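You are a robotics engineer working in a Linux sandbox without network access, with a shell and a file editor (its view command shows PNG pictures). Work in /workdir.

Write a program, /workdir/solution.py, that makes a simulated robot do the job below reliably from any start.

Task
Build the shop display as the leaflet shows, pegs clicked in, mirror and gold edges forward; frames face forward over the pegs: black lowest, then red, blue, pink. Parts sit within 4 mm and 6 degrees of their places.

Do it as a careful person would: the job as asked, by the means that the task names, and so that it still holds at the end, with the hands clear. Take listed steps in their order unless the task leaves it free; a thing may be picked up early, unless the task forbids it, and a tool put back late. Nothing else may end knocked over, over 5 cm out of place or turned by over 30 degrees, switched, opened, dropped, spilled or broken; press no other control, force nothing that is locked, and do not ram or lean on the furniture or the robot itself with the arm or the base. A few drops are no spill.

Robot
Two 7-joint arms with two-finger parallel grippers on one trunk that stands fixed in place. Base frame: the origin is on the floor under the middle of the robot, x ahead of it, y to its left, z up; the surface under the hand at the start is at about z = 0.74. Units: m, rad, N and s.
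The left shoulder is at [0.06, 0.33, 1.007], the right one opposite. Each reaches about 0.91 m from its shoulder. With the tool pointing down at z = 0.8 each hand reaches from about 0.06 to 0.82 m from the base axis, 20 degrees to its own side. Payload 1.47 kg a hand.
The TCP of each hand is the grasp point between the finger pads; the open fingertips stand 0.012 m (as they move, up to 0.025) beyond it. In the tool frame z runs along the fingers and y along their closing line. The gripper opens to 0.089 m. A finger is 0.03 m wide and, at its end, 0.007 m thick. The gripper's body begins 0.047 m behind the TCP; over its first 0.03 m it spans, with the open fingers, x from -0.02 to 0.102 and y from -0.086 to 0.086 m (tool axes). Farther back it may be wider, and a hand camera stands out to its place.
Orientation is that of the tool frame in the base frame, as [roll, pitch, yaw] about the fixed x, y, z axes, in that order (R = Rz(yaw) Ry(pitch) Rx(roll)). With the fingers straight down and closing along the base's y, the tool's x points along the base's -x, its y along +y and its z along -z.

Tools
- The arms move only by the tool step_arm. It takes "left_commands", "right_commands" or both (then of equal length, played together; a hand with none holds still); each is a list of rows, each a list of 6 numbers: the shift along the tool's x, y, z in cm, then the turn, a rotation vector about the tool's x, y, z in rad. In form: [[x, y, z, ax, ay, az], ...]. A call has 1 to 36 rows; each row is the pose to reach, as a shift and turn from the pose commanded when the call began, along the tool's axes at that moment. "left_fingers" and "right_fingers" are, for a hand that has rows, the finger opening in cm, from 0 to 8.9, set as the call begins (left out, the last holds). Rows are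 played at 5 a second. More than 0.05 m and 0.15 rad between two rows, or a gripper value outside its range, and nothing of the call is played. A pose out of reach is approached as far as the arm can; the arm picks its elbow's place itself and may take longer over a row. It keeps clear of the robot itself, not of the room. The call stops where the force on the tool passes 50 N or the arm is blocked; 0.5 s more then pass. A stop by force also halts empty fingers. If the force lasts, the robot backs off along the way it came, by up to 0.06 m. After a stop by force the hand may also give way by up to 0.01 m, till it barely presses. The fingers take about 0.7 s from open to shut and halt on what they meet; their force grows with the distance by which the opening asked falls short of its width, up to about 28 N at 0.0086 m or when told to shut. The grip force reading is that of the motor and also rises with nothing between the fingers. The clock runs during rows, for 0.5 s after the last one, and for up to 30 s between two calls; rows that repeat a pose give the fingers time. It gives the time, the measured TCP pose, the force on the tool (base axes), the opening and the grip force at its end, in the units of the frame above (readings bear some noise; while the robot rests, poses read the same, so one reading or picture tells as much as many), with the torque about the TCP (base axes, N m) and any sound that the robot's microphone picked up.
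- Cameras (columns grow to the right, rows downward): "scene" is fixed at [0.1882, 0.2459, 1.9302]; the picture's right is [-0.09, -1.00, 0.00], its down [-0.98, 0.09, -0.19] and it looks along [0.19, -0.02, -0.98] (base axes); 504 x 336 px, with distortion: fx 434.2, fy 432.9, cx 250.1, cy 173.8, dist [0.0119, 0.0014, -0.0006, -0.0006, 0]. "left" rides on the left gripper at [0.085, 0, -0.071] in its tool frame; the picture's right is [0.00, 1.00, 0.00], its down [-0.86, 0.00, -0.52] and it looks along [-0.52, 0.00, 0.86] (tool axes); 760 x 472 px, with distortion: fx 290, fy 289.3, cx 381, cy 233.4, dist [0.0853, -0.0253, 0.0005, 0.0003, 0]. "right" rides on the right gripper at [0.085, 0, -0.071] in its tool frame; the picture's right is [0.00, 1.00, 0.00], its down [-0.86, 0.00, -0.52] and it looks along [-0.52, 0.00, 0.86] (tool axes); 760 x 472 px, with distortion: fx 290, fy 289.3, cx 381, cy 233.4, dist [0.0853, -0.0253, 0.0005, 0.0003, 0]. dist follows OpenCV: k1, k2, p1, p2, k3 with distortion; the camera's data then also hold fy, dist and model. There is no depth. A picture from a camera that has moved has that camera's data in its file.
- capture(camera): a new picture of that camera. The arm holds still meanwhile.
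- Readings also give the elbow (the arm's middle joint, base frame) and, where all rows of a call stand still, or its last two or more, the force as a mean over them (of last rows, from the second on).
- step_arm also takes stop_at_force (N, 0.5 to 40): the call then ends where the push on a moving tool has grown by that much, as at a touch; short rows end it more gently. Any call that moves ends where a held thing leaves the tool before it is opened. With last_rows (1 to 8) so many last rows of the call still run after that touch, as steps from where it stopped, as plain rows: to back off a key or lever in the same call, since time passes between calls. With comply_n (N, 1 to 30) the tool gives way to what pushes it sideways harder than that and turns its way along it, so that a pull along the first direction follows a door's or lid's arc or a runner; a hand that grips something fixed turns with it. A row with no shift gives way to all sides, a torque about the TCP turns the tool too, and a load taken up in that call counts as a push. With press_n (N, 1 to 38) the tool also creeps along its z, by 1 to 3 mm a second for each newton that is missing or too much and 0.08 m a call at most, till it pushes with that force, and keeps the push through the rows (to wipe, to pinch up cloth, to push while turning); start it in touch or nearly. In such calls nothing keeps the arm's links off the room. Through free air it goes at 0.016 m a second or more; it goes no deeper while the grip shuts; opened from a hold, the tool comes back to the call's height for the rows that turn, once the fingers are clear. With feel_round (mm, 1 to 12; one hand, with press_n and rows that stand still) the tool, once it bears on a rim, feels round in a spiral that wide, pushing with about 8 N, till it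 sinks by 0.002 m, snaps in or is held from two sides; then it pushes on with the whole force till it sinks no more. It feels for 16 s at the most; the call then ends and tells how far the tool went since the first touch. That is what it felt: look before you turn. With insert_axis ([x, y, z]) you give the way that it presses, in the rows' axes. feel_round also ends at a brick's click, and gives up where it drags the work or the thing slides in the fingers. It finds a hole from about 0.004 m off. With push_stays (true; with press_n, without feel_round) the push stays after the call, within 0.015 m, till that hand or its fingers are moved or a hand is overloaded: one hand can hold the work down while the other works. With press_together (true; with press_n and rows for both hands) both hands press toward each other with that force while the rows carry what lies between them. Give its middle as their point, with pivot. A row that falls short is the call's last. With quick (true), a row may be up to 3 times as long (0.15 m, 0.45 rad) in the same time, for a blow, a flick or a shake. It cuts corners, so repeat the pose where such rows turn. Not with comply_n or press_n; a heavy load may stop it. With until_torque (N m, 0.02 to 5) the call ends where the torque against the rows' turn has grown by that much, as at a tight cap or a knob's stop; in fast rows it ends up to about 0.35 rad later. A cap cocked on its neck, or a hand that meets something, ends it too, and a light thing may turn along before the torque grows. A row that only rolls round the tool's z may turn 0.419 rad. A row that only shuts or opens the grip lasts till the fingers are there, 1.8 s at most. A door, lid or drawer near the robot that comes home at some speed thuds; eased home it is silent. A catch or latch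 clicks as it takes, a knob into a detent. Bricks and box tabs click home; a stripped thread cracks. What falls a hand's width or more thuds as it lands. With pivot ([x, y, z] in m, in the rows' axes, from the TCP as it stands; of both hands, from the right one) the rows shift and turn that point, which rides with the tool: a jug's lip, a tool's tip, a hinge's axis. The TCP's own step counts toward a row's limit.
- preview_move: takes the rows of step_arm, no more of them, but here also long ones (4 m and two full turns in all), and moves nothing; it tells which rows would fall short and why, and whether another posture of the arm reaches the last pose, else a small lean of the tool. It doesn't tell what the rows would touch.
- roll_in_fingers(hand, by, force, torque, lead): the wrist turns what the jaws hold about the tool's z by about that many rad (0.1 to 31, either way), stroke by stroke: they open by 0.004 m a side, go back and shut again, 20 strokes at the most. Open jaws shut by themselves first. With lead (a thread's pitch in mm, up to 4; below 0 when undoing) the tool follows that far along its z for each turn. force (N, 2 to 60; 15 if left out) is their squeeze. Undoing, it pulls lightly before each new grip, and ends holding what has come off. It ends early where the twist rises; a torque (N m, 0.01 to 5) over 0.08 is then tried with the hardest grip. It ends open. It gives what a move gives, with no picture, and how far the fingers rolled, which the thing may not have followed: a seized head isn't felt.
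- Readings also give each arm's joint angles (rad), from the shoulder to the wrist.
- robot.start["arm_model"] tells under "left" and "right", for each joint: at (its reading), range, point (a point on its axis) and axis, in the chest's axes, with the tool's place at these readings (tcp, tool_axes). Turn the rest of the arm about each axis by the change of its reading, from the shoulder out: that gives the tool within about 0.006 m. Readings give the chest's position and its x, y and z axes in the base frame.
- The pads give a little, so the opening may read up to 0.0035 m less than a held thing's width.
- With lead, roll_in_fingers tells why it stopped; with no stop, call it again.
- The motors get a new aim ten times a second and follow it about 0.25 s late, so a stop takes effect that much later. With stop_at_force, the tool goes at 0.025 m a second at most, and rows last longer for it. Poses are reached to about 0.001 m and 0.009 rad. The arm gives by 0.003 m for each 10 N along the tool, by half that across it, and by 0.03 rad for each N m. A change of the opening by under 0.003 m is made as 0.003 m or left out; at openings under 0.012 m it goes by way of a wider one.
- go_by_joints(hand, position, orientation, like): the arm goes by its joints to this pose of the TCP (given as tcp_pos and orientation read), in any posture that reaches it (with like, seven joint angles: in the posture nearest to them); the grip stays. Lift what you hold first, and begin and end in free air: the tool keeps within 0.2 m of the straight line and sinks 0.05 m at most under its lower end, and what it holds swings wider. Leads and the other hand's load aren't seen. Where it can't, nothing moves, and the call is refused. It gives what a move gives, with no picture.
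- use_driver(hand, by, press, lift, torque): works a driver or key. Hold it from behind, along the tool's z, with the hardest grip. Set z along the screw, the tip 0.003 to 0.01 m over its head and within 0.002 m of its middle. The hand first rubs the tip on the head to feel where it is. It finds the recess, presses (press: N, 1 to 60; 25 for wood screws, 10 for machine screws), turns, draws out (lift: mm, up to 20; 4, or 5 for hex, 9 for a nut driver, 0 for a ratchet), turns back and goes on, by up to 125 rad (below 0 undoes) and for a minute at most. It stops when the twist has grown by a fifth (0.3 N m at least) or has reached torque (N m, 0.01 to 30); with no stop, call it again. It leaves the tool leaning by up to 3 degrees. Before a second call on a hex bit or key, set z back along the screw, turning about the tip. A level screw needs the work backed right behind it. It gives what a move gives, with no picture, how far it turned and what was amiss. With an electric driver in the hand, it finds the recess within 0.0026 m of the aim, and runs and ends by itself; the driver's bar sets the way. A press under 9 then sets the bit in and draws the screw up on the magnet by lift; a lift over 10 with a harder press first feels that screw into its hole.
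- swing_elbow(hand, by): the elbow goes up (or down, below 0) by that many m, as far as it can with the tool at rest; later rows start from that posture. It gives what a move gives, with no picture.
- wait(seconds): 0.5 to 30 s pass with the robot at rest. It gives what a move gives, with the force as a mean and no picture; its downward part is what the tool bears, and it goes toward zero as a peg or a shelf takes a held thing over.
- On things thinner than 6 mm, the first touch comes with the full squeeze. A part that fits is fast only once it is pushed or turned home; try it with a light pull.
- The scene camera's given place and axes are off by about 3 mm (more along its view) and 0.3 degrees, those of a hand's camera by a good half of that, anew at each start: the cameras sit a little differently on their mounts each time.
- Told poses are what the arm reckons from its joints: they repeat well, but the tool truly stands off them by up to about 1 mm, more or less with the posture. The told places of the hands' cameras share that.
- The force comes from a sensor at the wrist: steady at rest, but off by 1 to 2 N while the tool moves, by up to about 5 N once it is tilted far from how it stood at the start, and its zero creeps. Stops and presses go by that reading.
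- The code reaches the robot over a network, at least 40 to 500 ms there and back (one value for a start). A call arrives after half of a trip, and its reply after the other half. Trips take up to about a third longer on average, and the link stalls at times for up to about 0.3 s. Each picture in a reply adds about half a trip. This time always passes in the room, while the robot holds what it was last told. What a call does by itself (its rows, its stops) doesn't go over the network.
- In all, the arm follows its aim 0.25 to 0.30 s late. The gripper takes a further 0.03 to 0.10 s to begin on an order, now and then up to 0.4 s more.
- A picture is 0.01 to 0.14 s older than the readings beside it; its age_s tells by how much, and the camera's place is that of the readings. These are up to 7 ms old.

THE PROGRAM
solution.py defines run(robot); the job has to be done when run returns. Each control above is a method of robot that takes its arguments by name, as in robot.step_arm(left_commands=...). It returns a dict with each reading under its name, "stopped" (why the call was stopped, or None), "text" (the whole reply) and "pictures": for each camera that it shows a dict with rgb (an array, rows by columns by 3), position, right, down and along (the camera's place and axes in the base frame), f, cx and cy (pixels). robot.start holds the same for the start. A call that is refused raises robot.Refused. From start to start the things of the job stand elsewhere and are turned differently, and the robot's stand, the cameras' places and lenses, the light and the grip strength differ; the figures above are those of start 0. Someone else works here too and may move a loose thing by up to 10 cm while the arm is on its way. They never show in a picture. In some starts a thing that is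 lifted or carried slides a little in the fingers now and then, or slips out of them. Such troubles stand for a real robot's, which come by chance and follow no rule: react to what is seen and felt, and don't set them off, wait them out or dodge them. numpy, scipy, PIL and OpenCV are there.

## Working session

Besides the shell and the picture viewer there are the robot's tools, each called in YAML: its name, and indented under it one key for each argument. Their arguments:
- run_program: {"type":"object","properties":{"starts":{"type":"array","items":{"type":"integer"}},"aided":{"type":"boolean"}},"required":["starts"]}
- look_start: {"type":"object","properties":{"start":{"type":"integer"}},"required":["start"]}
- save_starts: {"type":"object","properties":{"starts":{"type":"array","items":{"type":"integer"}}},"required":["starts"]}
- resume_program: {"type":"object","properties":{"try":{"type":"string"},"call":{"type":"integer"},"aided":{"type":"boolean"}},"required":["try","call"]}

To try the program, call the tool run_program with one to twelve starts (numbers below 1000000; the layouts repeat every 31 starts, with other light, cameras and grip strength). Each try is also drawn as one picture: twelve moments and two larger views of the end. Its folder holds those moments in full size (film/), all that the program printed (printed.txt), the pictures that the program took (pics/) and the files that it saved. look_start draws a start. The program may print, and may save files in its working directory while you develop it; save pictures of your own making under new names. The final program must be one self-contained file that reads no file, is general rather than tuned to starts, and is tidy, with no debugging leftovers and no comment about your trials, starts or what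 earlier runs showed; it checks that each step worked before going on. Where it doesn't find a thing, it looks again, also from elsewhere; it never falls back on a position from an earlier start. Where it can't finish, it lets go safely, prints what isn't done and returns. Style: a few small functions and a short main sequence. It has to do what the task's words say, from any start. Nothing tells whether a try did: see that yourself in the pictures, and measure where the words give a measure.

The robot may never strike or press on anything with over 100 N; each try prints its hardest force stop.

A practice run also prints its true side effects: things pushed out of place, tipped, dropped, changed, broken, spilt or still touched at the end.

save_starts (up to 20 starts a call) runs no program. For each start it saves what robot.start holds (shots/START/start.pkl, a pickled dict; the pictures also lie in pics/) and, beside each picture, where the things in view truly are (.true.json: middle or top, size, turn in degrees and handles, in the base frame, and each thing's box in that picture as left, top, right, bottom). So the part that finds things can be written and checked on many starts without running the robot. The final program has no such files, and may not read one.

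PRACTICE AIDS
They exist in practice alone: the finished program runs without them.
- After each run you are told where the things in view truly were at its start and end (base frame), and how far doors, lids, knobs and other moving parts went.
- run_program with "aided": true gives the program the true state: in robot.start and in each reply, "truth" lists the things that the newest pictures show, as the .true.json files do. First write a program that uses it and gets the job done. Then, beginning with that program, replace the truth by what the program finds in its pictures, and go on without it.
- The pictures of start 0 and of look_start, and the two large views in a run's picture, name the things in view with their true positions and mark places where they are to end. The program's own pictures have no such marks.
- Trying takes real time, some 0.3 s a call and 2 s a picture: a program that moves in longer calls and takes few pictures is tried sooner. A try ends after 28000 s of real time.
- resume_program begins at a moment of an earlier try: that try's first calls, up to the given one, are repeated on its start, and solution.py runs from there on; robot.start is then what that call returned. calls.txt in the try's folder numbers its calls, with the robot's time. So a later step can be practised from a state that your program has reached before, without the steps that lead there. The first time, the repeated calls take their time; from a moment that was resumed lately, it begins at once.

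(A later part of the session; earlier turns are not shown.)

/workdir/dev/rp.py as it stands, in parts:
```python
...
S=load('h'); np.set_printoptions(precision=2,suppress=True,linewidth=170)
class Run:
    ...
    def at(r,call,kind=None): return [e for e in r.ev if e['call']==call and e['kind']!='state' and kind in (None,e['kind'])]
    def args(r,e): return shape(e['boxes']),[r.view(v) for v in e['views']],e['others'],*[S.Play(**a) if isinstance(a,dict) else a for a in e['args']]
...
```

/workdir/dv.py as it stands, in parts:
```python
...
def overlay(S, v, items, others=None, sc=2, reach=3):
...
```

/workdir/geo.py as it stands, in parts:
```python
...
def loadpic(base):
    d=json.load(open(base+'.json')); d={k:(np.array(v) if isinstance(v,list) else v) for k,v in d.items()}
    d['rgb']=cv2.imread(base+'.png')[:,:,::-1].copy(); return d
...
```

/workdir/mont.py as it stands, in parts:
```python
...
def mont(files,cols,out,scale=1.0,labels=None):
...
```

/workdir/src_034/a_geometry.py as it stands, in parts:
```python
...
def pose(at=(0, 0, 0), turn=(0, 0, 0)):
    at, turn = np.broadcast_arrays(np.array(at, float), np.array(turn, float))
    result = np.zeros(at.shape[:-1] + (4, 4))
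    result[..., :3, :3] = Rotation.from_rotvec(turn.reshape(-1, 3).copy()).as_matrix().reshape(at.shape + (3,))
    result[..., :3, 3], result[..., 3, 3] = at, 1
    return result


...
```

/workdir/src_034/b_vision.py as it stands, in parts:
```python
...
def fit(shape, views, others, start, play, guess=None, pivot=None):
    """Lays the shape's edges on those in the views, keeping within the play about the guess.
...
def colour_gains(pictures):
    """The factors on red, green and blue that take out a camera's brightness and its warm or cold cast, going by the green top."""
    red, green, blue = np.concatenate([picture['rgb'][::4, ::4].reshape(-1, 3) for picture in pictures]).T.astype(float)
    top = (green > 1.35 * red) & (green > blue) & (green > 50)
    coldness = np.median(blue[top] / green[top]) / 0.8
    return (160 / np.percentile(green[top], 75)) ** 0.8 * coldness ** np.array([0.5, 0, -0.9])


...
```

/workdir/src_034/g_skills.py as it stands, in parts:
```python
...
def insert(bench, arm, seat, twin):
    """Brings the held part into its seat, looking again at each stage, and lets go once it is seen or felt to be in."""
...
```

```bash
cd /workdir && cat dev/rp.py; for d in runs/034_* runs/032_*; do echo -n "$d: "; grep -m4 -E 'fit share' $d/log.txt | sed 's/.*fit share//' | tr '\n' '|'; echo; done
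```

```text
# replay helpers for traced runs
import sys; sys.path.insert(0,'/workdir'); sys.path.insert(0,'/workdir/dev')
from dv import *; from geo import loadpic; from mont import mont; import pickle,re,time
S=load('h'); np.set_printoptions(precision=2,suppress=True,linewidth=170)
class Run:
    def __init__(r,name):
        r.dir='/workdir/runs/'+(name if 'start' in name else name.replace('_','_start')); r.ev=[]; f=open(r.dir+'/events.pkl','rb')
        while True:
            try: r.ev.append(pickle.load(f))
            except Exception: break
        mine=[f'{int(m[1]):03d}_{m[2]}' for m in (re.match(r'\s*\d+ #(\d+)\s+picture (\w+)',l) for l in open(r.dir+'/log.txt')) if m]
        files=sorted((p[:-4] for p in glob.glob(r.dir+'/pics/*.png') if not p.split('/')[-1].startswith('000')),key=lambda p:int(p.split('/')[-1].split('_')[0]))
        r.files=dict(zip(mine,files)); r.cache={}; r.g={}; r.tint=True; r.first=next((e['call'] for e in r.ev if e['kind']=='find'),20)
    def view(r,v):
        key=(v[0],v[1].tobytes())
        if key not in r.cache: r.cache[key]=S.View(loadpic(r.files[v[0]]),v[1],v[2],r.gains(v))
        return r.cache[key]
    def gains(r,v):
        if np.ndim(v[3]): return v[3]
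        if not r.tint: return v[3]*np.ones(3)
        side=v[0].split('_')[1]
        if side not in r.g: r.g[side]=S.colour_gains([loadpic(f) for k,f in r.files.items() if side in k and int(k.split('_')[0])<=r.first])
        return r.g[side]
    def at(r,call,kind=None): return [e for e in r.ev if e['call']==call and e['kind']!='state' and kind in (None,e['kind'])]
    def args(r,e): return shape(e['boxes']),[r.view(v) for v in e['views']],e['others'],*[S.Play(**a) if isinstance(a,dict) else a for a in e['args']]
    def pic(r,call): return [f for k,f in r.files.items() if int(k.split('_')[0])==call][0]+'.png'
    def bench(r,call,name=None):
        e=[e for e in r.ev if e['kind']=='state' and e['call']<=call and name in (None,e['name'])][-1]; s=int(r.dir.split('start')[1])%31
        class R: start=pickle.load(open(f'/workdir/shots/{s}/start.pkl','rb'))
        B=S.Bench(R); B.outline=e['outline']; kinds={**S.KINDS,**{k.name:k for g in S.STOCK for k,_ in g}}
        for n,p,l,f,k in e['things']:
            B.things.append(S.Thing(kinds[n],p,l,f))
            if k is not None: B.seats[k].thing=B.things[-1]
        for a,(aim,q,w,m,g) in zip(B.arms,e['arms']): a.aim=a.pose=aim; a.joints=q; a.width=w; a.mount=m; a.gains=g*np.ones(3)
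        return B
_shapes={}
def shape(boxes):
    for sh in [k.shape for k in S.KINDS.values()]:
        if sh.boxes.shape==boxes.shape and (sh.boxes['paint']==boxes['paint']).all() and np.abs(sh.boxes['pose']-boxes['pose']).max()<0.002: return sh
    if boxes.tobytes() not in _shapes: _shapes[boxes.tobytes()]=S.Shape(boxes)
    return _shapes[boxes.tobytes()]
def ov(v,items,others=None,sc=2,crop=True,pad=40):
    im=overlay(S,v,items,others,sc)[::-1,::-1]
    if crop:
        px,d=v.project(np.concatenate([S.place(T,sh.corners) for sh,T in items])); px=px[d>0.02]
        if len(px):
            a=np.clip(px.min(0)-pad,0,[700,420]).astype(int)*sc; b=np.maximum(np.clip(px.max(0)+pad,0,[760,472]).astype(int)*sc,a+50); im=im[a[1]:b[1],a[0]:b[0]]
    return im.copy()
def show(r,calls,kinds=('refit','fit','find'),W=620,cols=3,out='view/a.png',pad=30):
    ims,labels=[],[]
    for c in calls:
        c,idx=(c if isinstance(c,tuple) else (c,None))
        for k,e in enumerate(r.at(c)):
            if e['kind'] in kinds and (idx is None or k==idx):
                sh,vs,others,*_=r.args(e)
                for v in vs[:3]:
                    im=ov(v,[(sh,e['result']['pose'])],others,3,True,pad); s=min(W/im.shape[1],W*0.65/im.shape[0])
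                    ims.append(cv2.resize(im,None,fx=s,fy=s,interpolation=cv2.INTER_AREA if s<1 else cv2.INTER_CUBIC)); labels.append(f"{c}.{k} {e['result']['matched']/(e['result']['expected']+4):.2f}")
    mont(ims,min(cols,len(ims)),out,labels=labels)
if __name__=='__main__':
    show(Run(sys.argv[1]),[tuple(map(int,a.split('.'))) if '.' in a else int(a) for a in sys.argv[2:]])
runs/034_start125:  0.68 of 272 moved (1.5 -0.3 -0.1) (-0.0 0.0 0.0) cpu 0.0| 0.68 of 272 moved (0.0 -0.0 0.0) (-0.0 -0.0 -0.0) cpu 0.0| 0.73 of 264 moved (2.3 0.2 -3.0) (-0.0 0.0 0.0) cpu 0.0| 0.73 of 264 moved (0.0 -0.0 -0.0) (0.0 0.0 -0.0) cpu 0.0|
runs/034_start127:  0.67 of 260 moved (1.1 -2.6 -3.3) (0.0 -0.0 0.1) cpu 0.0| 0.67 of 284 moved (0.0 -0.0 -0.0) (-0.0 -0.0 0.0) cpu 0.0| 0.74 of 240 moved (-0.8 -0.0 -0.1) (0.0 -0.0 -0.0) cpu 0.0| 0.74 of 240 moved (0.0 0.0 -0.0) (-0.0 -0.0 0.0) cpu 0.0|
runs/034_start129:  0.64 of 304 moved (0.6 -1.0 1.5) (0.1 -0.0 -0.0) cpu 0.0| 0.60 of 328 moved (0.0 -0.0 -0.0) (0.0 -0.0 0.0) cpu 0.0| 0.65 of 296 moved (1.4 -1.3 -2.7) (0.0 -0.0 0.0) cpu 0.0| 0.66 of 296 moved (-0.0 -0.0 0.0) (-0.0 -0.0 -0.0) cpu 0.0|
runs/034_start132:  0.67 of 268 moved (-0.4 2.3 0.3) (0.0 -0.0 -0.1) cpu 0.0| 0.67 of 268 moved (0.0 0.0 0.0) (-0.0 0.0 0.0) cpu 0.0| 0.37 of 300 moved (-0.1 -1.6 1.3) (0.1 0.0 -0.0) cpu 0.0| 0.37 of 300 moved (0.0 0.0 0.0) (-0.0 -0.0 -0.0) cpu 0.0|
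runs/034_start134:  0.70 of 288 moved (0.9 0.4 0.0) (-0.0 0.0 0.0) cpu 0.0| 0.69 of 296 moved (0.0 0.0 0.0) (0.0 -0.0 0.0) cpu 0.0| 0.75 of 272 moved (1.8 -0.2 -0.9) (-0.0 0.0 0.0) cpu 0.0| 0.74 of 272 moved (0.0 0.0 0.0) (-0.0 0.0 0.0) cpu 0.0|
runs/034_start136:  0.64 of 324 moved (-0.2 -0.7 1.4) (0.0 -0.0 -0.0) cpu 0.0| 0.64 of 324 moved (0.0 0.0 0.0) (0.0 0.0 0.0) cpu 0.0| 0.67 of 296 moved (0.8 1.0 -1.2) (0.1 0.0 -0.1) cpu 0.0| 0.68 of 296 moved (-0.0 -0.0 0.0) (0.0 -0.0 0.0) cpu 0.0|
runs/034_start140:  0.69 of 264 moved (0.1 -0.8 -0.6) (0.0 -0.0 -0.0) cpu 0.0| 0.69 of 264 moved (-0.0 0.0 -0.0) (0.0 0.0 0.0) cpu 0.0| 0.68 of 300 moved (1.1 0.8 0.1) (-0.0 0.0 -0.0) cpu 0.0| 0.68 of 300 moved (-0.0 -0.0 -0.0) (0.0 0.0 -0.0) cpu 0.0|
runs/034_start142:  0.61 of 336 moved (-0.2 1.7 2.5) (-0.1 -0.0 0.0) cpu 0.0| 0.61 of 336 moved (0.0 -0.0 -0.0) (0.0 0.0 -0.0) cpu 0.0| 0.64 of 300 moved (1.2 -1.3 -0.2) (-0.0 0.0 0.1) cpu 0.0| 0.64 of 300 moved (0.0 0.0 -0.0) (-0.0 -0.0 -0.0) cpu 0.0|
runs/034_start144:  0.71 of 272 moved (1.0 -0.1 -0.1) (0.1 0.0 -0.1) cpu 0.0| 0.71 of 272 moved (0.0 -0.0 0.0) (0.0 0.0 -0.0) cpu 0.0| 0.73 of 264 moved (1.9 0.0 -2.4) (0.1 0.0 -0.0) cpu 0.0| 0.73 of 264 moved (0.0 0.0 0.0) (-0.0 -0.0 0.0) cpu 0.0|
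runs/034_start150:  0.60 of 296 moved (1.1 1.2 -0.8) (-0.1 0.0 0.0) cpu 0.0| 0.61 of 296 moved (-0.0 -0.0 0.0) (-0.0 0.0 0.0) cpu 0.0| 0.68 of 264 moved (-0.5 0.5 -0.6) (-0.0 -0.0 0.0) cpu 0.0| 0.68 of 264 moved (-0.0 -0.0 0.0) (0.0 -0.0 0.0) cpu 0.0|
runs/034_start151:  0.58 of 304 moved (-1.9 1.8 1.9) (0.1 -0.0 -0.1) cpu 0.0| 0.58 of 304 moved (-0.0 0.0 -0.0) (-0.0 0.0 -0.0) cpu 0.0| 0.65 of 272 moved (-1.1 -1.2 0.7) (0.1 -0.0 -0.0) cpu 0.0| 0.65 of 272 moved (-0.0 -0.0 0.0) (0.0 0.0 0.0) cpu 0.0|
runs/034_start153:  0.58 of 320 moved (-0.2 0.0 1.2) (-0.1 -0.0 0.0) cpu 0.0| 0.58 of 320 moved (-0.0 0.0 0.0) (0.0 0.0 -0.0) cpu 0.0| 0.64 of 292 moved (0.8 0.6 -1.3) (-0.0 -0.0 0.0) cpu 0.0| 0.64 of 292 moved (0.0 0.0 0.0) (0.0 -0.0 -0.0) cpu 0.0|
runs/032_start100:  0.66 of 284 moved (0.8 1.6 -4.5) (-0.0 -0.0 -0.0) cpu 0.0| 0.66 of 284 moved (-0.0 0.0 -0.0) (-0.0 0.0 0.0) cpu 0.0| 0.68 of 300 moved (0.5 -1.4 1.6) (0.1 -0.0 -0.0) cpu 0.0| 0.66 of 312 moved (-0.0 -0.0 0.0) (-0.0 -0.0 0.0) cpu 0.0|
runs/032_start104:  0.65 of 288 moved (1.4 1.7 -3.2) (-0.1 -0.0 0.0) cpu 0.0| 0.65 of 288 moved (-0.0 -0.0 -0.0) (-0.0 0.0 0.0) cpu 0.0| 0.73 of 272 moved (2.4 -0.0 -2.0) (0.1 0.0 -0.1) cpu 0.0| 0.73 of 272 moved (0.0 0.0 0.0) (0.0 0.0 -0.0) cpu 0.0|
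runs/032_start107:  0.68 of 256 moved (-1.2 -0.9 -2.5) (0.0 -0.0 0.0) cpu 0.0| 0.67 of 256 moved (-0.0 -0.0 0.0) (0.0 0.0 0.0) cpu 0.0| 0.67 of 272 moved (-1.5 -1.5 1.0) (0.1 -0.0 0.0) cpu 0.0| 0.68 of 272 moved (0.0 0.0 0.0) (0.0 -0.0 -0.0) cpu 0.0|
runs/032_start108:  0.75 of 256 moved (1.3 0.0 -4.4) (-0.0 0.0 -0.0) cpu 0.0| 0.75 of 256 moved (-0.0 0.0 0.0) (-0.0 -0.0 0.0) cpu 0.0| 0.71 of 256 moved (0.0 0.9 -3.3) (-0.1 -0.0 0.0) cpu 0.0| 0.71 of 256 moved (0.0 0.0 -0.0) (0.0 -0.0 -0.0) cpu 0.0|
runs/032_start109:  0.75 of 272 moved (1.2 0.1 -1.2) (-0.0 -0.0 -0.0) cpu 0.0| 0.75 of 272 moved (0.0 -0.0 0.0) (0.0 -0.0 -0.0) cpu 0.0| 0.68 of 300 moved (-0.3 -1.6 1.6) (0.1 -0.0 -0.0) cpu 0.0| 0.68 of 300 moved (0.0 0.0 -0.0) (0.0 -0.0 0.0) cpu 0.0|
runs/032_start112:  0.61 of 316 moved (1.1 2.3 1.4) (0.0 0.0 -0.1) cpu 0.0| 0.61 of 316 moved (-0.0 -0.0 -0.0) (0.0 -0.0 -0.0) cpu 0.0| 0.65 of 332 moved (1.8 1.1 1.7) (0.1 0.0 -0.1) cpu 0.0| 0.65 of 332 moved (0.0 0.0 0.0) (-0.0 0.0 0.0) cpu 0.0|
runs/032_start115:  0.60 of 296 moved (1.3 -1.4 -1.8) (0.0 0.0 -0.0) cpu 0.0| 0.61 of 296 moved (0.0 -0.0 0.0) (0.0 -0.0 -0.0) cpu 0.0| 0.64 of 304 moved (-0.4 -2.2 1.4) (0.0 -0.0 0.0) cpu 0.0| 0.64 of 304 moved (-0.0 -0.0 0.0) (-0.0 -0.0 -0.0) cpu 0.0|
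runs/032_start121:  0.62 of 332 moved (-0.8 -0.2 2.5) (-0.0 -0.0 0.0) cpu 0.0| 0.62 of 336 moved (0.0 -0.0 -0.0) (-0.0 -0.0 0.0) cpu 0.0| 0.63 of 328 moved (1.0 -0.2 1.3) (0.2 0.0 -0.1) cpu 0.0| 0.63 of 328 moved (0.0 -0.0 -0.0) (-0.0 -0.0 0.0) cpu 0.0|
runs/032_start93:  0.72 of 268 moved (1.7 -0.1 -1.9) (-0.0 -0.0 -0.0) cpu 0.0| 0.72 of 268 moved (-0.0 0.0 -0.0) (-0.0 0.0 -0.0) cpu 0.0| 0.64 of 272 moved (-0.9 0.8 0.4) (-0.1 -0.0 0.0) cpu 0.0| 0.64 of 272 moved (0.0 -0.0 0.0) (-0.0 0.0 -0.0) cpu 0.0|
runs/032_start95:  0.72 of 272 moved (-0.1 -1.0 0.5) (0.0 -0.0 0.0) cpu 0.0| 0.68 of 300 moved (-0.0 -0.0 -0.0) (-0.0 0.0 0.0) cpu 0.0| 0.71 of 264 moved (-0.2 -0.9 -1.5) (0.0 -0.0 0.0) cpu 0.0| 0.71 of 264 moved (-0.0 -0.0 0.0) (0.0 -0.0 -0.0) cpu 0.0|
runs/032_start96:  0.69 of 300 moved (0.2 1.7 1.5) (-0.0 -0.0 -0.0) cpu 0.0| 0.69 of 300 moved (0.0 -0.0 -0.0) (0.0 0.0 -0.0) cpu 0.0| 0.68 of 300 moved (0.8 1.0 0.3) (-0.1 -0.0 0.0) cpu 0.0| 0.68 of 300 moved (-0.0 -0.0 0.0) (-0.0 0.0 0.0) cpu 0.0|
runs/032_start97:  0.72 of 240 moved (0.4 0.2 -1.0) (-0.1 0.0 -0.0) cpu 0.0| 0.72 of 240 moved (0.0 0.0 -0.0) (0.0 -0.0 -0.0) cpu 0.0| 0.73 of 240 moved (-0.0 -0.4 -0.8) (0.0 -0.0 -0.0) cpu 0.0| 0.73 of 240 moved (-0.0 0.0 0.0) (-0.0 -0.0 0.0) cpu 0.0|
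```

```bash
cd /workdir && ls runs/034_start132/pics | head -20; cat > /tmp/v.py <<'EOF'
import sys; sys.path.insert(0,'/workdir/dev')
from rp import *
r=Run('034_132')
fs=[f for k,f in r.files.items() if int(k.split('_')[0])<=19]
print(fs)
ims=[loadpic(f)['rgb'] for f in fs]
for side in ('left','right'):
    print(side,S.colour_gains([loadpic(f) for f in fs if side in f]))
mont([ims[1],ims[5],ims[6],ims[7]],2,'view/a.png')
EOF
OMP_NUM_THREADS=1 python /tmp/v.py
```

```text
000_left.json
000_left.png
000_right.json
000_right.png
000_scene.json
000_scene.png
004_right.json
004_right.png
006_right.json
006_right.png
009_right.json
009_right.png
011_right.json
011_right.png
016_left.json
016_left.png
018_left.json
018_left.png
022_left.json
022_left.png
['/workdir/runs/034_start132/pics/004_right', '/workdir/runs/034_start132/pics/006_right', '/workdir/runs/034_start132/pics/009_right', '/workdir/runs/034_start132/pics/011_right', '/workdir/runs/034_start132/pics/016_left', '/workdir/runs/034_start132/pics/018_left', '/workdir/runs/034_start132/pics/022_left', '/workdir/runs/034_start132/pics/025_left']
left [1.07 1.11 1.17]
right [1.01 1.02 1.04]
```

View /workdir/view/a.png

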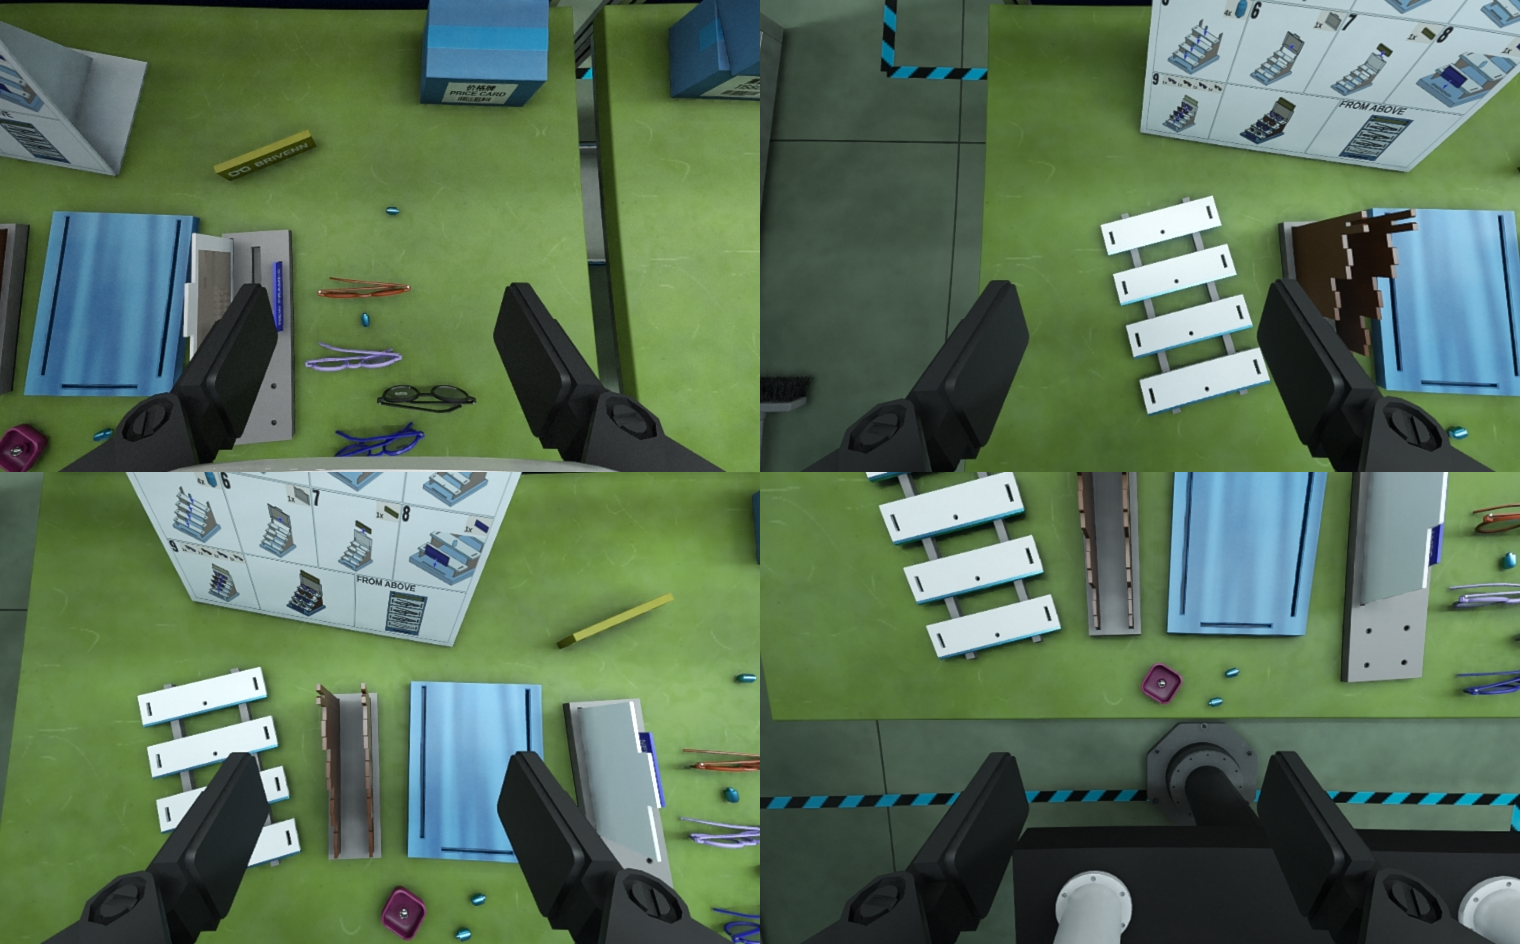

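```bash
cd /workdir && cat > /tmp/v.py <<'EOF'
import sys; sys.path.insert(0,'/workdir/dev')
from rp import *
r=Run('034_132')
es=[e for e in r.at(19) if e['kind']=='fit']
e=es[0]; sh,vs,others,*args=r.args(e)
print(args)
print(e['result'])
ims=[]
for T in (np.eye(4),e['result']['pose']):
    im=overlay(S,vs[2],[(sh,T)],others,4)
    ims.append(im[260*4:472*4,150*4:620*4][...,::-1])
mont(ims,1,'view/a.png')
import inspect; 
EOF
OMP_NUM_THREADS=1 python /tmp/v.py; grep -n "def fingers" -A22 src/d_parts.py src/a_geometry.py; grep -n "def gripper" -A16 src/*.py
```

```text
[array([[1., 0., 0., 0.],
       [0., 1., 0., 0.],
       [0., 0., 1., 0.],
       [0., 0., 0., 1.]]), Play(shift=0.0018000000000000002, turn=0.002, lift=0.0018000000000000002, tilt=0.002, normal=array([0., 0., 1.])), array([[1., 0., 0., 0.],
       [0., 1., 0., 0.],
       [0., 0., 1., 0.],
       [0., 0., 0., 1.]]), array([ 0.09,  0.  , -0.07])]
{'pose': array([[ 1.,  0.,  0., -0.],
       [-0.,  1., -0., -0.],
       [-0.,  0.,  1.,  0.],
       [ 0.,  0.,  0.,  1.]]), 'matched': np.float64(111.96500063395135), 'expected': 300}
src/a_geometry.py:212:def fingers(opening, pieces=((14.8, 7.5, 17.5, 0), (14.8, 8.5, 38, 17.5))):
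src/a_geometry.py-213-    """Pairs of boxes, each so wide, so thick from the pad outward, and from so far to so far behind the tip."""
src/a_geometry.py-214-    tip, pad = tip_of(opening) / MM, opening / 2 / MM
src/a_geometry.py-215-    return joined(box('black', wide, sorted((side * pad, side * (pad + thick))), (tip - far, tip - near))
src/a_geometry.py-216-                  for wide, thick, far, near in pieces for side in (-1, 1))
src/a_geometry.py-217-
src/a_geometry.py-218-
src/a_geometry.py-219-def gripper(opening):
src/a_geometry.py-220-    """Fingers, knuckles, body and camera in the tool frame."""
src/a_geometry.py-221-    knuckles = (7.5, 55 - 0.11 * opening / MM, 107, 62)
src/a_geometry.py-222-    return joined([fingers(opening, ((14.8, 7.5, 38, 0), (10, 15, 38, 12), (15, 23, 54, 38), (15, 33, 72, 54), knuckles)),
src/a_geometry.py-223-                   box('white', (-22, 28), 52, (-85, -47)), box('white', (-55, 38), 50, (-160, -85)),
src/a_geometry.py-224-                   box('black', (28, 105), 17, (-110, -58))])
src/a_geometry.py:219:def gripper(opening):
src/a_geometry.py-220-    """Fingers, knuckles, body and camera in the tool frame."""
src/a_geometry.py-221-    knuckles = (7.5, 55 - 0.11 * opening / MM, 107, 62)
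src/a_geometry.py-222-    return joined([fingers(opening, ((14.8, 7.5, 38, 0), (10, 15, 38, 12), (15, 23, 54, 38), (15, 33, 72, 54), knuckles)),
src/a_geometry.py-223-                   box('white', (-22, 28), 52, (-85, -47)), box('white', (-55, 38), 50, (-160, -85)),
src/a_geometry.py-224-                   box('black', (28, 105), 17, (-110, -58))])
```

View /workdir/view/a.png

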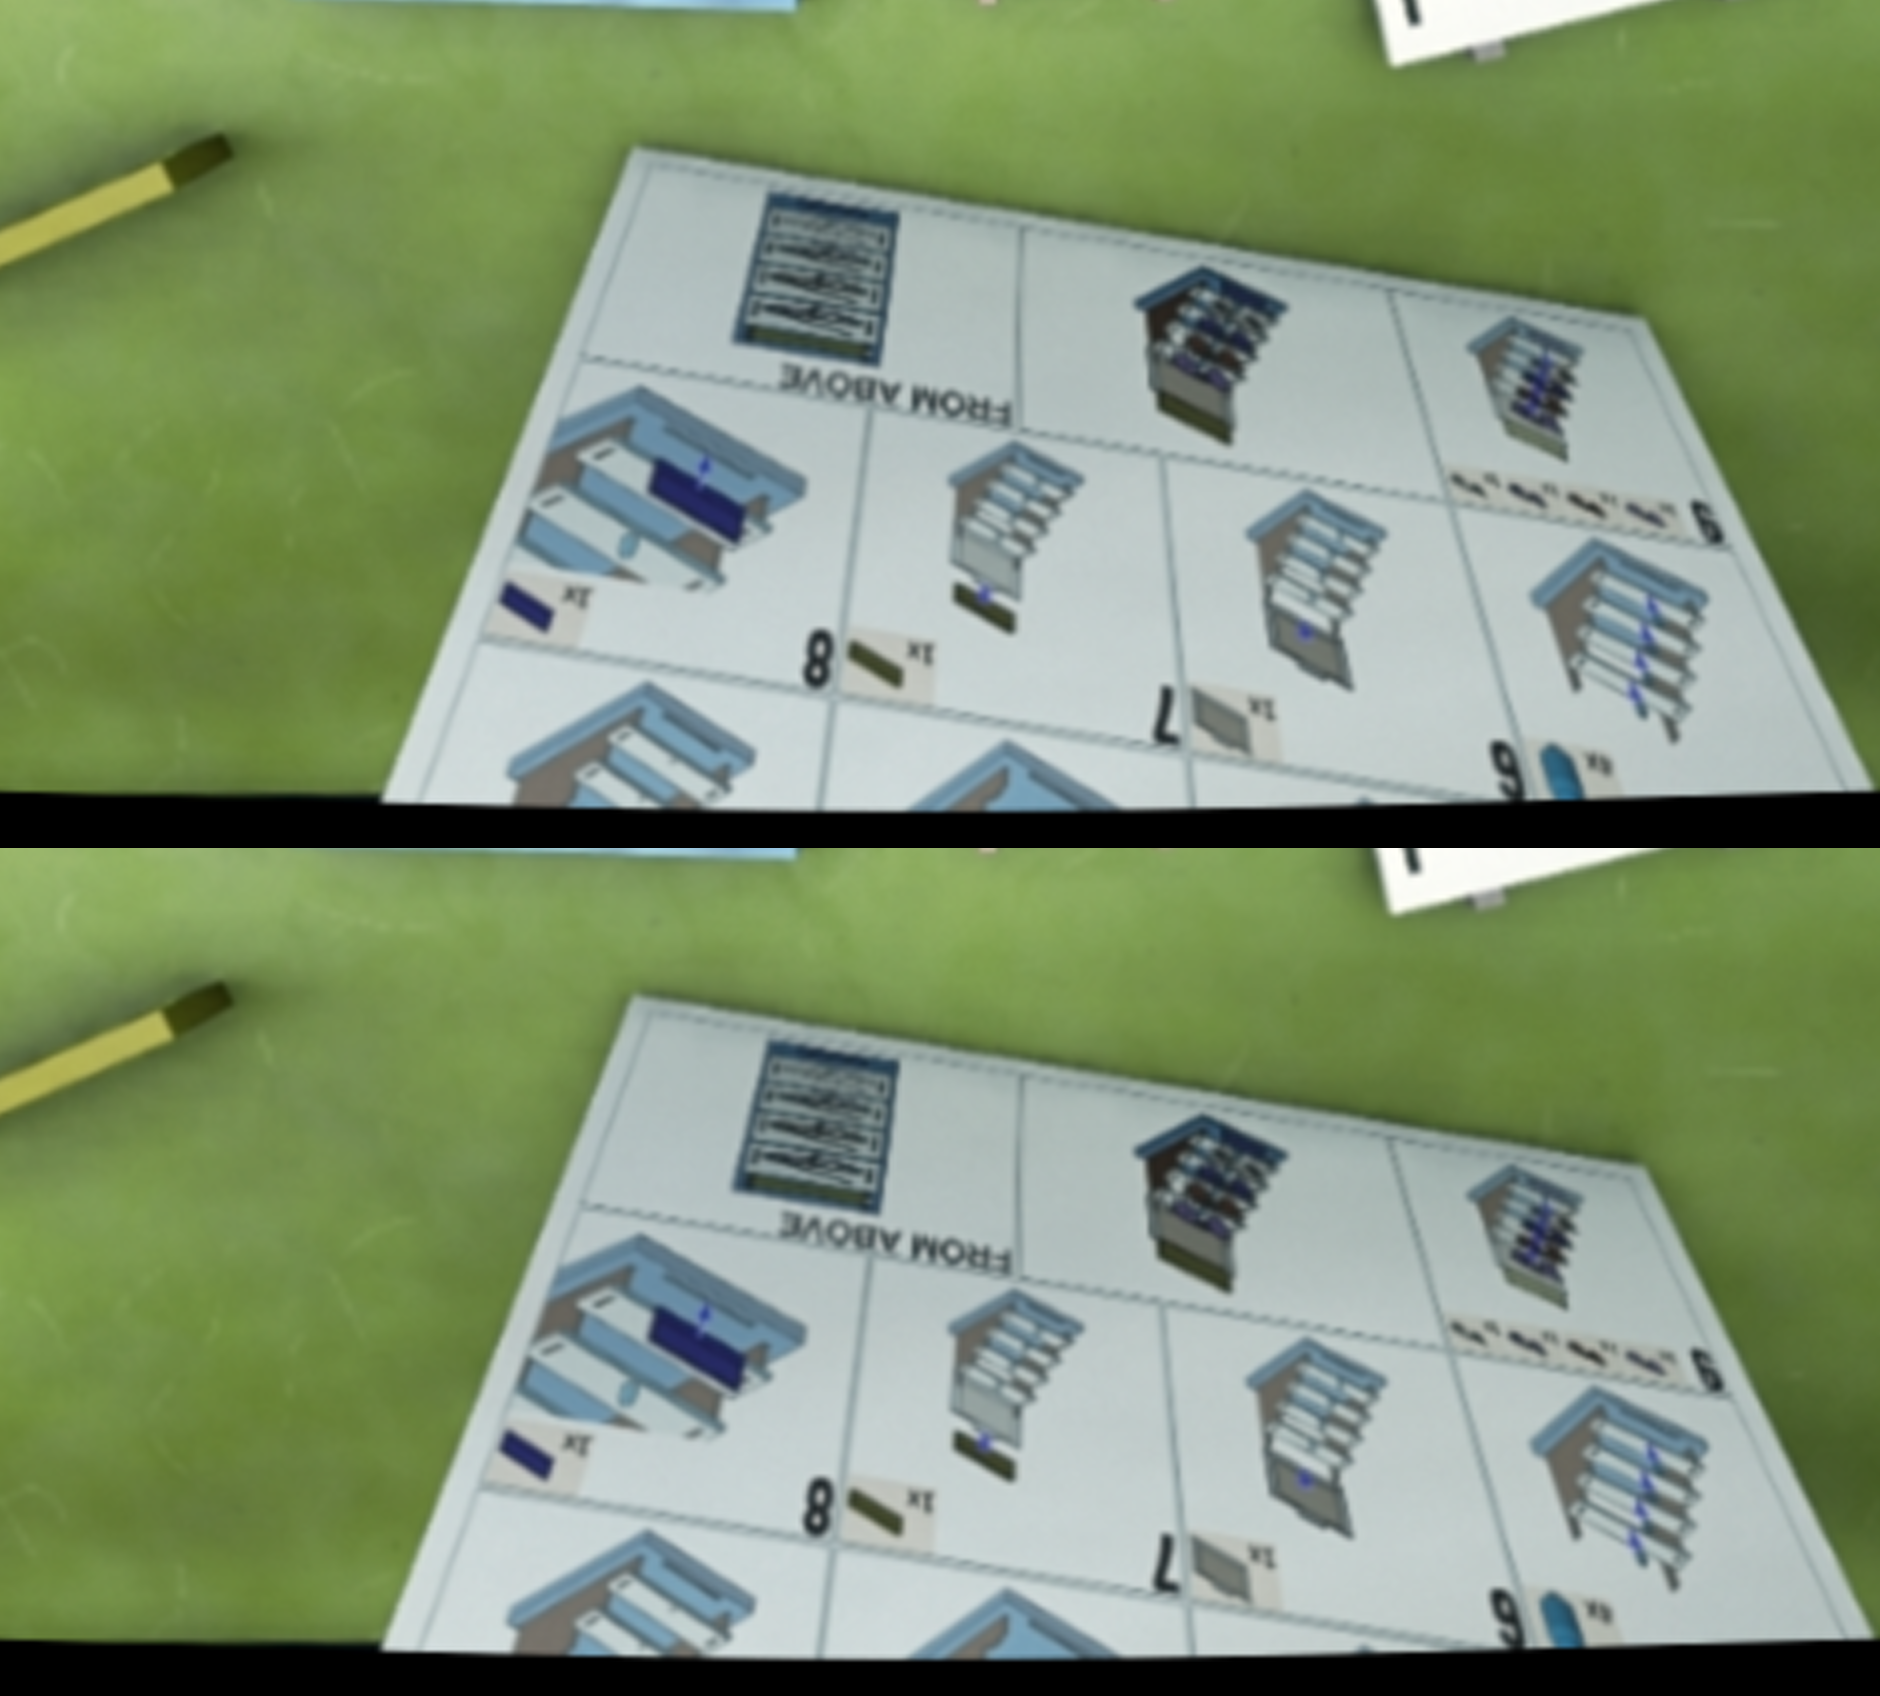

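```bash
cd /workdir && cat > /tmp/v.py <<'EOF'
import sys; sys.path.insert(0,'/workdir/dev')
from rp import *
r=Run('034_132')
es=[e for e in r.at(19) if e['kind']=='fit']
e=es[0]; sh,vs,others,*args=r.args(e)
for k,v in enumerate(vs):
    f=S.fit(sh,[v],others,*args); print(k,f.share,f.expected,f.pose[:3,3]*1000)
rng=np.random.default_rng(0)
for i in range(8):
    st=S.pose(rng.normal(size=3)*0.003)
    f=S.fit(sh,vs,others,st,*args[1:]); print(st[:3,3]*1000,round(f.share,2),f.expected,f.pose[:3,3]*1000)
ims=[]
for k in (0,2):
    im=overlay(S,vs[k],[(sh,e['result']['pose'])],others,3)[::-1,::-1]
    ims.append(im[265*3:420*3,170*3:600*3].copy())
mont(ims,1,'view/a.png')
EOF
OMP_NUM_THREADS=1 python /tmp/v.py
```

```text
0 0.3422373216083157 75 [ 0.82 -1.08  0.68]
1 0.415643066295578 75 [ 0.62 -1.18  0.77]
2 0.39024660404522477 75 [ 0.04 -1.52  1.14]
3 0.5614099738933479 77 [ 4.37  1.14 -2.61]
[ 0.38 -0.4   1.92] 0.37 300 [-0.08 -1.61  1.24]
[ 0.31 -1.61  1.08] 0.36 300 [-0.1  -1.61  1.23]
[ 3.91  2.84 -2.11] 0.64 308 [ 4.45  1.19 -2.53]
[-3.8  -1.87  0.12] 0.17 280 [-3.47 -2.73  1.49]
[-6.98 -0.66 -3.74] 0.24 256 [-0.53 -0.41 -3.46]
[-2.2  -1.63 -0.95] 0.38 272 [-0.08 -1.55  1.  ]
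[ 1.23  3.13 -0.39] 0.32 300 [1.66 3.06 0.12]
[ 4.1  -2.    1.05] 0.36 300 [-0.09 -1.6   1.2 ]
```

View /workdir/view/a.png

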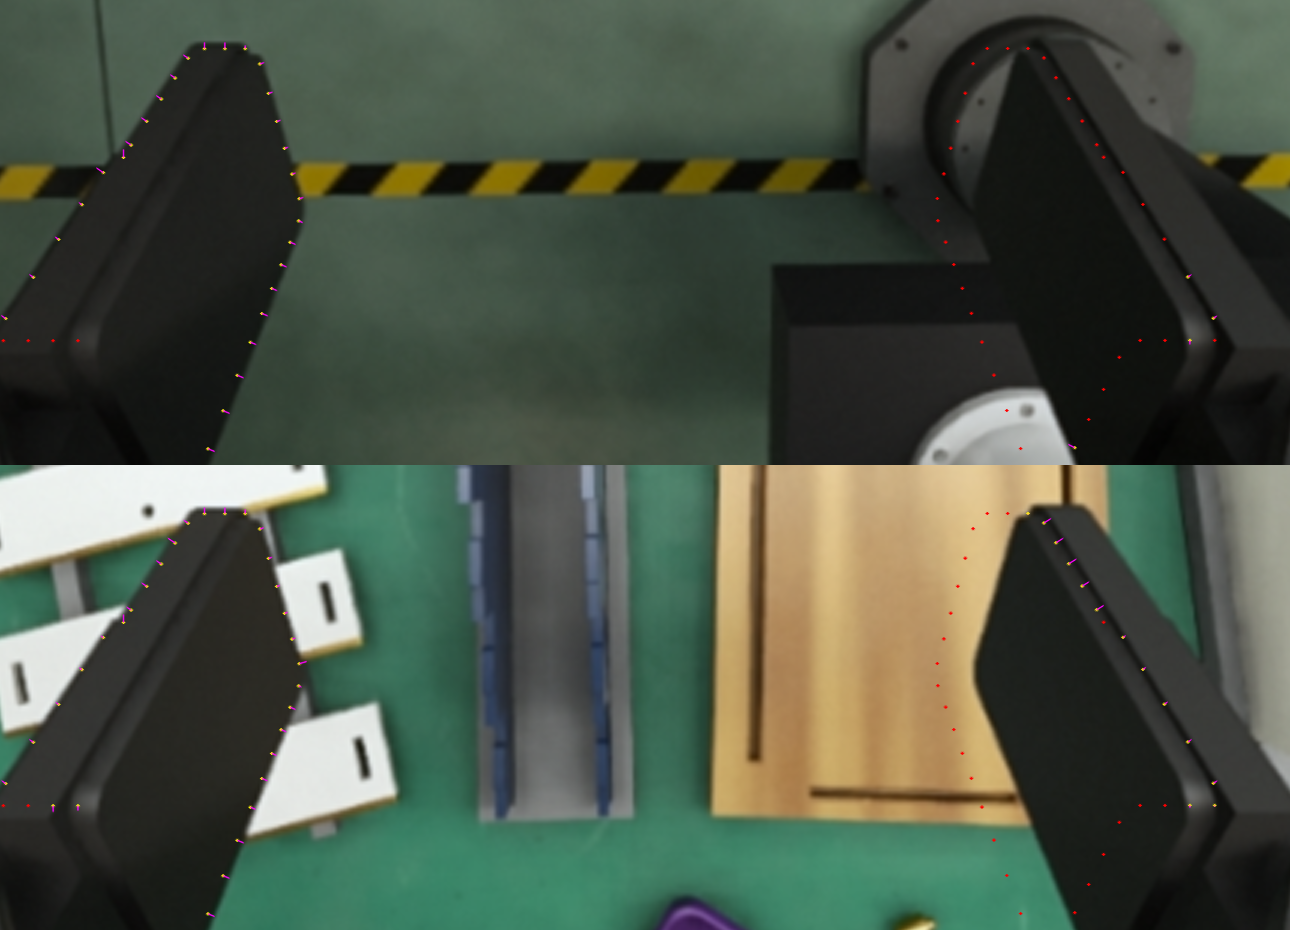

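```bash
cd /workdir && python dev/lg.py 034_132 562 625 3 | cut -c1-200 | grep -v 'fit share' | head -90; echo ...; python dev/lg.py 034_132 712 733 | cut -c1-220 | grep -v 'fit share' | head -60
```

```text
562    look_at 0.256
564    0.34 of 109 moved (0.4 1.7 0.8) (-0.4 -0.3 0)
564    0.21 of 101 moved (0.6 2.8 6.1) (0.3 0.6 0)
564    0.18 of 105 moved (0.1 3.4 -2.5) (0.8 -0.1 -0.1)
564    0.05 of 106 moved (0 -0.3 -0.1) (-0.5 0 0.0)
564    0.24 of 108 moved (0 1.0 -3.6) (0.3 -0.1 -0.1)
564    0.10 of 115 moved (0.1 1.4 4.3) (-3.0 0.1 0.2)
564    0.13 of 85 moved (-0.3 -4.3 -2.0) (2.0 -0.1 -0.2)
564    park right =  (724 106 877) yaw -92.6 tilt 1.3
565    track plinth@(611 110 750) 0.004
565   misfit 4.16 (-2.6 3.5 12.6) (0.4 -1.2 0.1)
566   step l n=9  -> (724.1 112.2 1023.5) F(0.8 -0.6 1.8) w4.1 
566   TROUBLE the mirror does not go into its place
566 empty_hands
566  put_down left (641 -54 744) yaw 4.0 tilt 0.0
566   park right
566   move left (636 -54 877) yaw 4.7 tilt 135.8 step l n=29  -> (636.0 -53.2 876.6) F(1.1 -0.7 -1.3) w4.1 
567   track_held left
569   step l n=6 saf=3 -> (636.6 -53.0 858.5) F(1.1 -0.8 -1.2) M(0.07 0.08 0.09) w4.1 STOP6 touch
570   step l n=9 saf=3 -> (636.3 -53.6 858.1) F(0.3 -0.4 -0.5) M(0.07 0.00 0.09) w4.1 STOP3 touch
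571   step l n=3  -> (636.7 -53.9 888.0) F(1.0 -0.6 -1.4) w4.1
571   track_held left 1
572    look_at 0.256
574    0.58 of 123 moved (-1.0 0.1 0.4) (0 0.7 0.1)
574    park right =  (639 -55 790) yaw 4.0 tilt 0.8
575   TROUBLE something is in the way of putting the mirror down
575  put_down left (433 65 741) yaw 95.5 tilt 0.8
575   park right
575   move left (433 63 874) yaw 96.0 tilt 135.9 step l n=22  -> (433.4 62.3 873.4) F(-1.1 -2.0 -1.7) w4.1 
576   track_held left
578   step l n=6 saf=3 -> (432.1 62.8 846.7) F(-0.8 -1.9 -1.7) w4.1
579   step l n=5 saf=3 -> (432.4 62.5 842.4) F(-0.8 -2.3 -0.8) M(0.30 -0.13 -0.15) w4.1 STOP5 touch
579   let_go left step l n=2 fingers=1.1 -> (432.3 62.5 842.4) F(-0.8 -2.0 -0.6) w10.9 step l n=5  -> (431.4 62.0 892.7) F(-1.1 -1.7 -1.1) w10.9
582   track mirror@(433 66 801) 0.60 of 59 moved (1.2 -0.4 0) (0 -0.1 0.2) =  (434 65 745) yaw 95.8 tilt 0.6
582 bring seat mirror (0 109 124)
582  best_plan mirror@(434 65 801) = plan 1.9 left grasp at(0 0 88) z(0.37 0.00 -0.93) x(-0.93 0.00 -0.37) w4
582  take_hold mirror@(434 65 801) left grasp at(0 0 88) z(0.37 0.00 -0.93) x(-0.93 0.00 -0.37) w4
582   park right
582   move left (435 59 897) yaw -84.2 tilt 158.6 0.016 step l n=31  -> (434.6 59.1 897.2) F(-0.5 -1.2 -0.4) w10.9  step l n=2 fingers=1.6 -> (434.5 59.0 897.2) F(-0.5 -1.0 -0.3) w16.0
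585   track mirror@(434 65 801) 0.76 of 46 moved (-2.0 -1.1 0) (0 0 -0.4) =  (432 64 745) yaw 95.5 tilt 0.6
586   step l n=11 saf=6 -> (433.1 59.0 846.8) F(-0.4 -1.1 -0.2) w16.0
587   track mirror@(432 64 801) 0.50 of 32 moved (0.3 -5.1 -0.1) (0 0 0.1) =  (432 59 745) yaw 95.5 tilt 0.6
588   step l n=2 saf=6 -> (433.1 53.8 847.0) F(-0.2 -1.0 -0.2) w16.0
588   close_on left mirror@(432 59 801) step l n=2 fingers=0 -> (433.3 53.8 846.9) F(0.3 -0.8 -0.2) w4.1 step l n=6  -> (432.7 53.8 887.4) F(-0.7 -1.6 -1.3) w4.1
590  insert left seat mirror (0 109 124) 
590   park right
590   move left (720 110 1026) yaw 87.3 tilt 158.0
590    TROUBLE the left hand found no way
590   move left (720 110 1106) yaw 87.3 tilt 158.0
590    TROUBLE the left hand found no way
590   park left
590    move left (450 360 1200) yaw -48.9 tilt 180.0
591   move left (720 110 1026) yaw 87.3 tilt 158.0
591    TROUBLE the left hand found no way
591 empty_hands
591  put_down left (432 59 745) yaw 95.5 tilt 0.6
591   park right
591   move left (433 54 882) yaw -84.5 tilt 158.6 step l n=15  -> (432.6 53.5 881.6) F(-0.3 -0.9 -1.2) w4.1 
592   track_held left
593    look_at 0.256
595    0.65 of 125 moved (-0.9 5.9 -2.1) (0.9 -0.7 0.0)
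595    park right =  (432 65 777) yaw 95.6 tilt 0.7
597   step l n=7 saf=3 -> (435.2 49.0 857.1) F(-0.4 -1.1 -1.1) w4.1
598   step l n=5 saf=3 -> (434.3 49.1 849.1) F(-0.3 -1.2 -1.0) w4.1
598   let_go left step l n=2 fingers=1.1 -> (434.3 49.1 849.1) F(-0.3 -1.0 0.1) w10.9 step l n=5  -> (435.1 48.5 899.4) F(-0.3 -0.8 -0.5) w10.9
601   track mirror@(432 60 801) 0.73 of 48 moved (-0.6 -1.0 0) (0 0 -0.2) =  (431 58 745) yaw 95.5 tilt 0.7
601 bring seat mirror (0 109 124)
601  best_plan mirror@(431 59 801) = plan 3.0 left grasp at(0 0 88) z(0.37 0.00 -0.93) x(0.93 0.00 0.37) w4
601  take_hold mirror@(431 59 801) left grasp at(0 0 88) z(0.37 0.00 -0.93) x(0.93 0.00 0.37) w4
601   park right
601   move left (432 53 897) yaw 95.3 tilt 158.6 0.016 step l n=31  -> (431.9 52.4 896.9) F(-0.7 -1.3 0.1) w10.9  step l n=2 fingers=1.6 -> (432.2 52.5 897.3) F(-0.6 -0.9 -0.3) w16.0
604   track mirror@(431 59 801) 0.70 of 32 moved (1.0 1.2 0.0) (0 0 0.1) =  (432 59 745) yaw 95.6 tilt 0.7
605   step l n=11 saf=6 -> (433.3 54.6 846.6) F(-0.5 -1.0 -0.1) w16.0
606   track mirror@(432 60 801) 0.69 of 30 moved (0.2 0.3 0.1) (0 0 -0.1) =  (432 60 745) yaw 95.5 tilt 0.7
606   close_on left mirror@(432 60 801) step l n=2 fingers=0 -> (433.2 54.4 846.8) F(-0.5 -1.0 -0.1) w4.1 step l n=6  -> (433.5 53.9 886.4) F(-0.5 -0.8 -1.4) w4.1
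608  insert left seat mirror (0 109 124) 
608   park right
608   move left (720 111 1026) yaw -92.7 tilt 158.0
608    TROUBLE the left hand found no way
608   move left (720 111 1106) yaw -92.7 tilt 158.0
608    TROUBLE the left hand found no way
608   park left
608    move left (450 360 1200) yaw 120.8 tilt 180.0
609   move left (720 111 1026) yaw -92.7 tilt 158.0
609    TROUBLE the left hand found no way
609 empty_hands
609  put_down left (432 60 745) yaw 95.5 tilt 0.7
609   park right
609   move left (433 54 882) yaw 95.3 tilt 158.6 step l n=15  -> (433.3 53.9 881.5) F(-0.4 -0.9 -1.4) w4.1 
610   track_held left
...
712      step r n=24  -> (505.6 109.0 1122.5) F(-0.3 -0.3 -0.5) w19.7 
713    0.28 of 68 moved (-0.2 -0.2 -1.0) (-0.2 0.3 -0.1)
713    0.31 of 79 moved (-0.2 -1.4 -5.5) (0.9 0 0)
713    0.21 of 59 moved (0.1 -0.4 1.8) (-1.2 0 0.1)
713    0.18 of 89 moved (0 -1.2 -0.7) (3.2 0 0.3)
713    0.19 of 56 moved (0.1 0.2 3.7) (-1.5 0 0.1)
713    0.14 of 99 moved (0.1 -1.7 5.0) (2.6 0.2 0.2)
713    0.16 of 54 moved (0.1 0.4 4.1) (-1.3 0 0.1)
713    park right
713     move right (300 -620 1120) yaw 68.0 tilt 180.0 step r n=24  -> (296.3 -619.1 1116.3) F(-0.1 0.2 -0.1) w19.7  =  (732 103 887) yaw -91.4 tilt 11.3
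714    track plinth@(610 111 750) 0.004 0.57 of 252 moved (5.1 -0.8 0.2) (0 0 0.3) =  (615 110 740) yaw -92.7 tilt 0.0
714   misfit 6.77 (1.9 -3.3 21.3) (11.2 0.7 1.2)
715   step l n=6  -> (720.4 52.1 1008.5) F(0.2 0.2 -0.8) w4.1
715   TROUBLE the mirror does not go into its place
715 empty_hands
715  put_down left (433 59 745) yaw 95.5 tilt 0.7
715   park right
715   move left (420 111 874) yaw 107.9 tilt 132.5 step l n=20  -> (512.6 14.5 1001.2) F(-0.3 -0.9 -0.8) w4.1  step l n=19  -> (419.5 109.0 874.2) F(-0.4 -2.0 -2.0) w4.1 
717   track_held left
718    look_at 0.256
718     move right (571 -16 1015) yaw 34.2 tilt 140.7 step r n=21  -> (574.1 -17.1 1018.7) F(0.3 0.9 0.4) w19.7 
720    0.40 of 113 moved (1.3 19.3 -12.8) (1.6 0.1 0.7)
720    park right
720     move right (300 -620 1120) yaw -15.1 tilt 180.0 step r n=21  -> (296.5 -619.2 1116.7) F(-0.1 0.1 -0.1) w19.7  =  (433 78 768) yaw 96.3 tilt 1.1 step l n=9 saf=3 -> (419.8 93.0 859.1) F(-0.5 -1.9 -2.4) w4.1 step l
723   let_go left step l n=2 fingers=1.1 -> (419.3 92.8 850.1) F(-0.4 -2.1 -1.5) w10.9 step l n=5  -> (408.7 90.8 899.4) F(-0.4 -1.7 -1.3) w10.9
726   track mirror@(434 60 800) 0.00 of 16 moved (0 0 0.0) (0 0 0) =  (433 59 744) yaw 95.6 tilt 0.6
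726 bring seat mirror (0 109 124)
726  best_plan mirror@(434 60 800) = plan 3.2 left grasp at(-40 0 88) z(0.71 0.00 -0.71) x(-0.71 0.00 -0.71) w4
726  take_hold mirror@(434 60 800) left grasp at(-40 0 88) z(0.71 0.00 -0.71) x(-0.71 0.00 -0.71) w4
726   park right
726   move left (439 13 896) yaw -84.8 tilt 135.4 0.016 step l n=32  -> (439.1 11.2 897.0) F(-0.7 -2.1 -0.7) w10.9  step l n=2 fingers=1.6 -> (439.1 11.3 897.0) F(-0.6 -2.0 -0.9) w16.0
729   track mirror@(434 60 800) 0.05 of 91 moved (-2.8 -0.6 0) (0 0 0.0) =  (433 59 744) yaw 95.6 tilt 0.6
729   TROUBLE the mirror is not where it was
729 empty_hands
729 seek mirror@(434 60 800)
729  look_at 0.312
729   park right
729   move left (430 52 981) yaw -95.0 tilt 172.9 step l n=13  -> (429.6 53.8 981.2) F(0.3 -0.2 0.5) w16.0 
731  look_at 0.312
731   park right
731   move left (452 238 961) yaw -1.0 tilt 136.2 step l n=19  -> (451.6 239.6 960.0) F(0.8 -0.4 2.5) w16.0 
733  search_round mirror@(434 60 800) 0.16
733   find share 0.19 of 165
733   0.10 of 150 moved (1.5 -5.6 4.9) (-14.9 -8.1 3.8)
733   0.10 of 150 moved (1.5 -5.6 4.9) (-14.9 -8.1 3.8)
733   find share 0.15 of 126
733   find share 0.22 of 84
733   find share 0.27 of 71
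733   find share 0.15 of 81
733   find share 0.17 of 94
733   find share 0.13 of 122
733   find share 0.17 of 114
733   find share 0.20 of 111 =  0.19 (555 -13 744) yaw -85.2 tilt 0.8
733  look_at 0.256
733   park right
733   move left (466 -55 951) yaw -174.6 tilt 149.0
```

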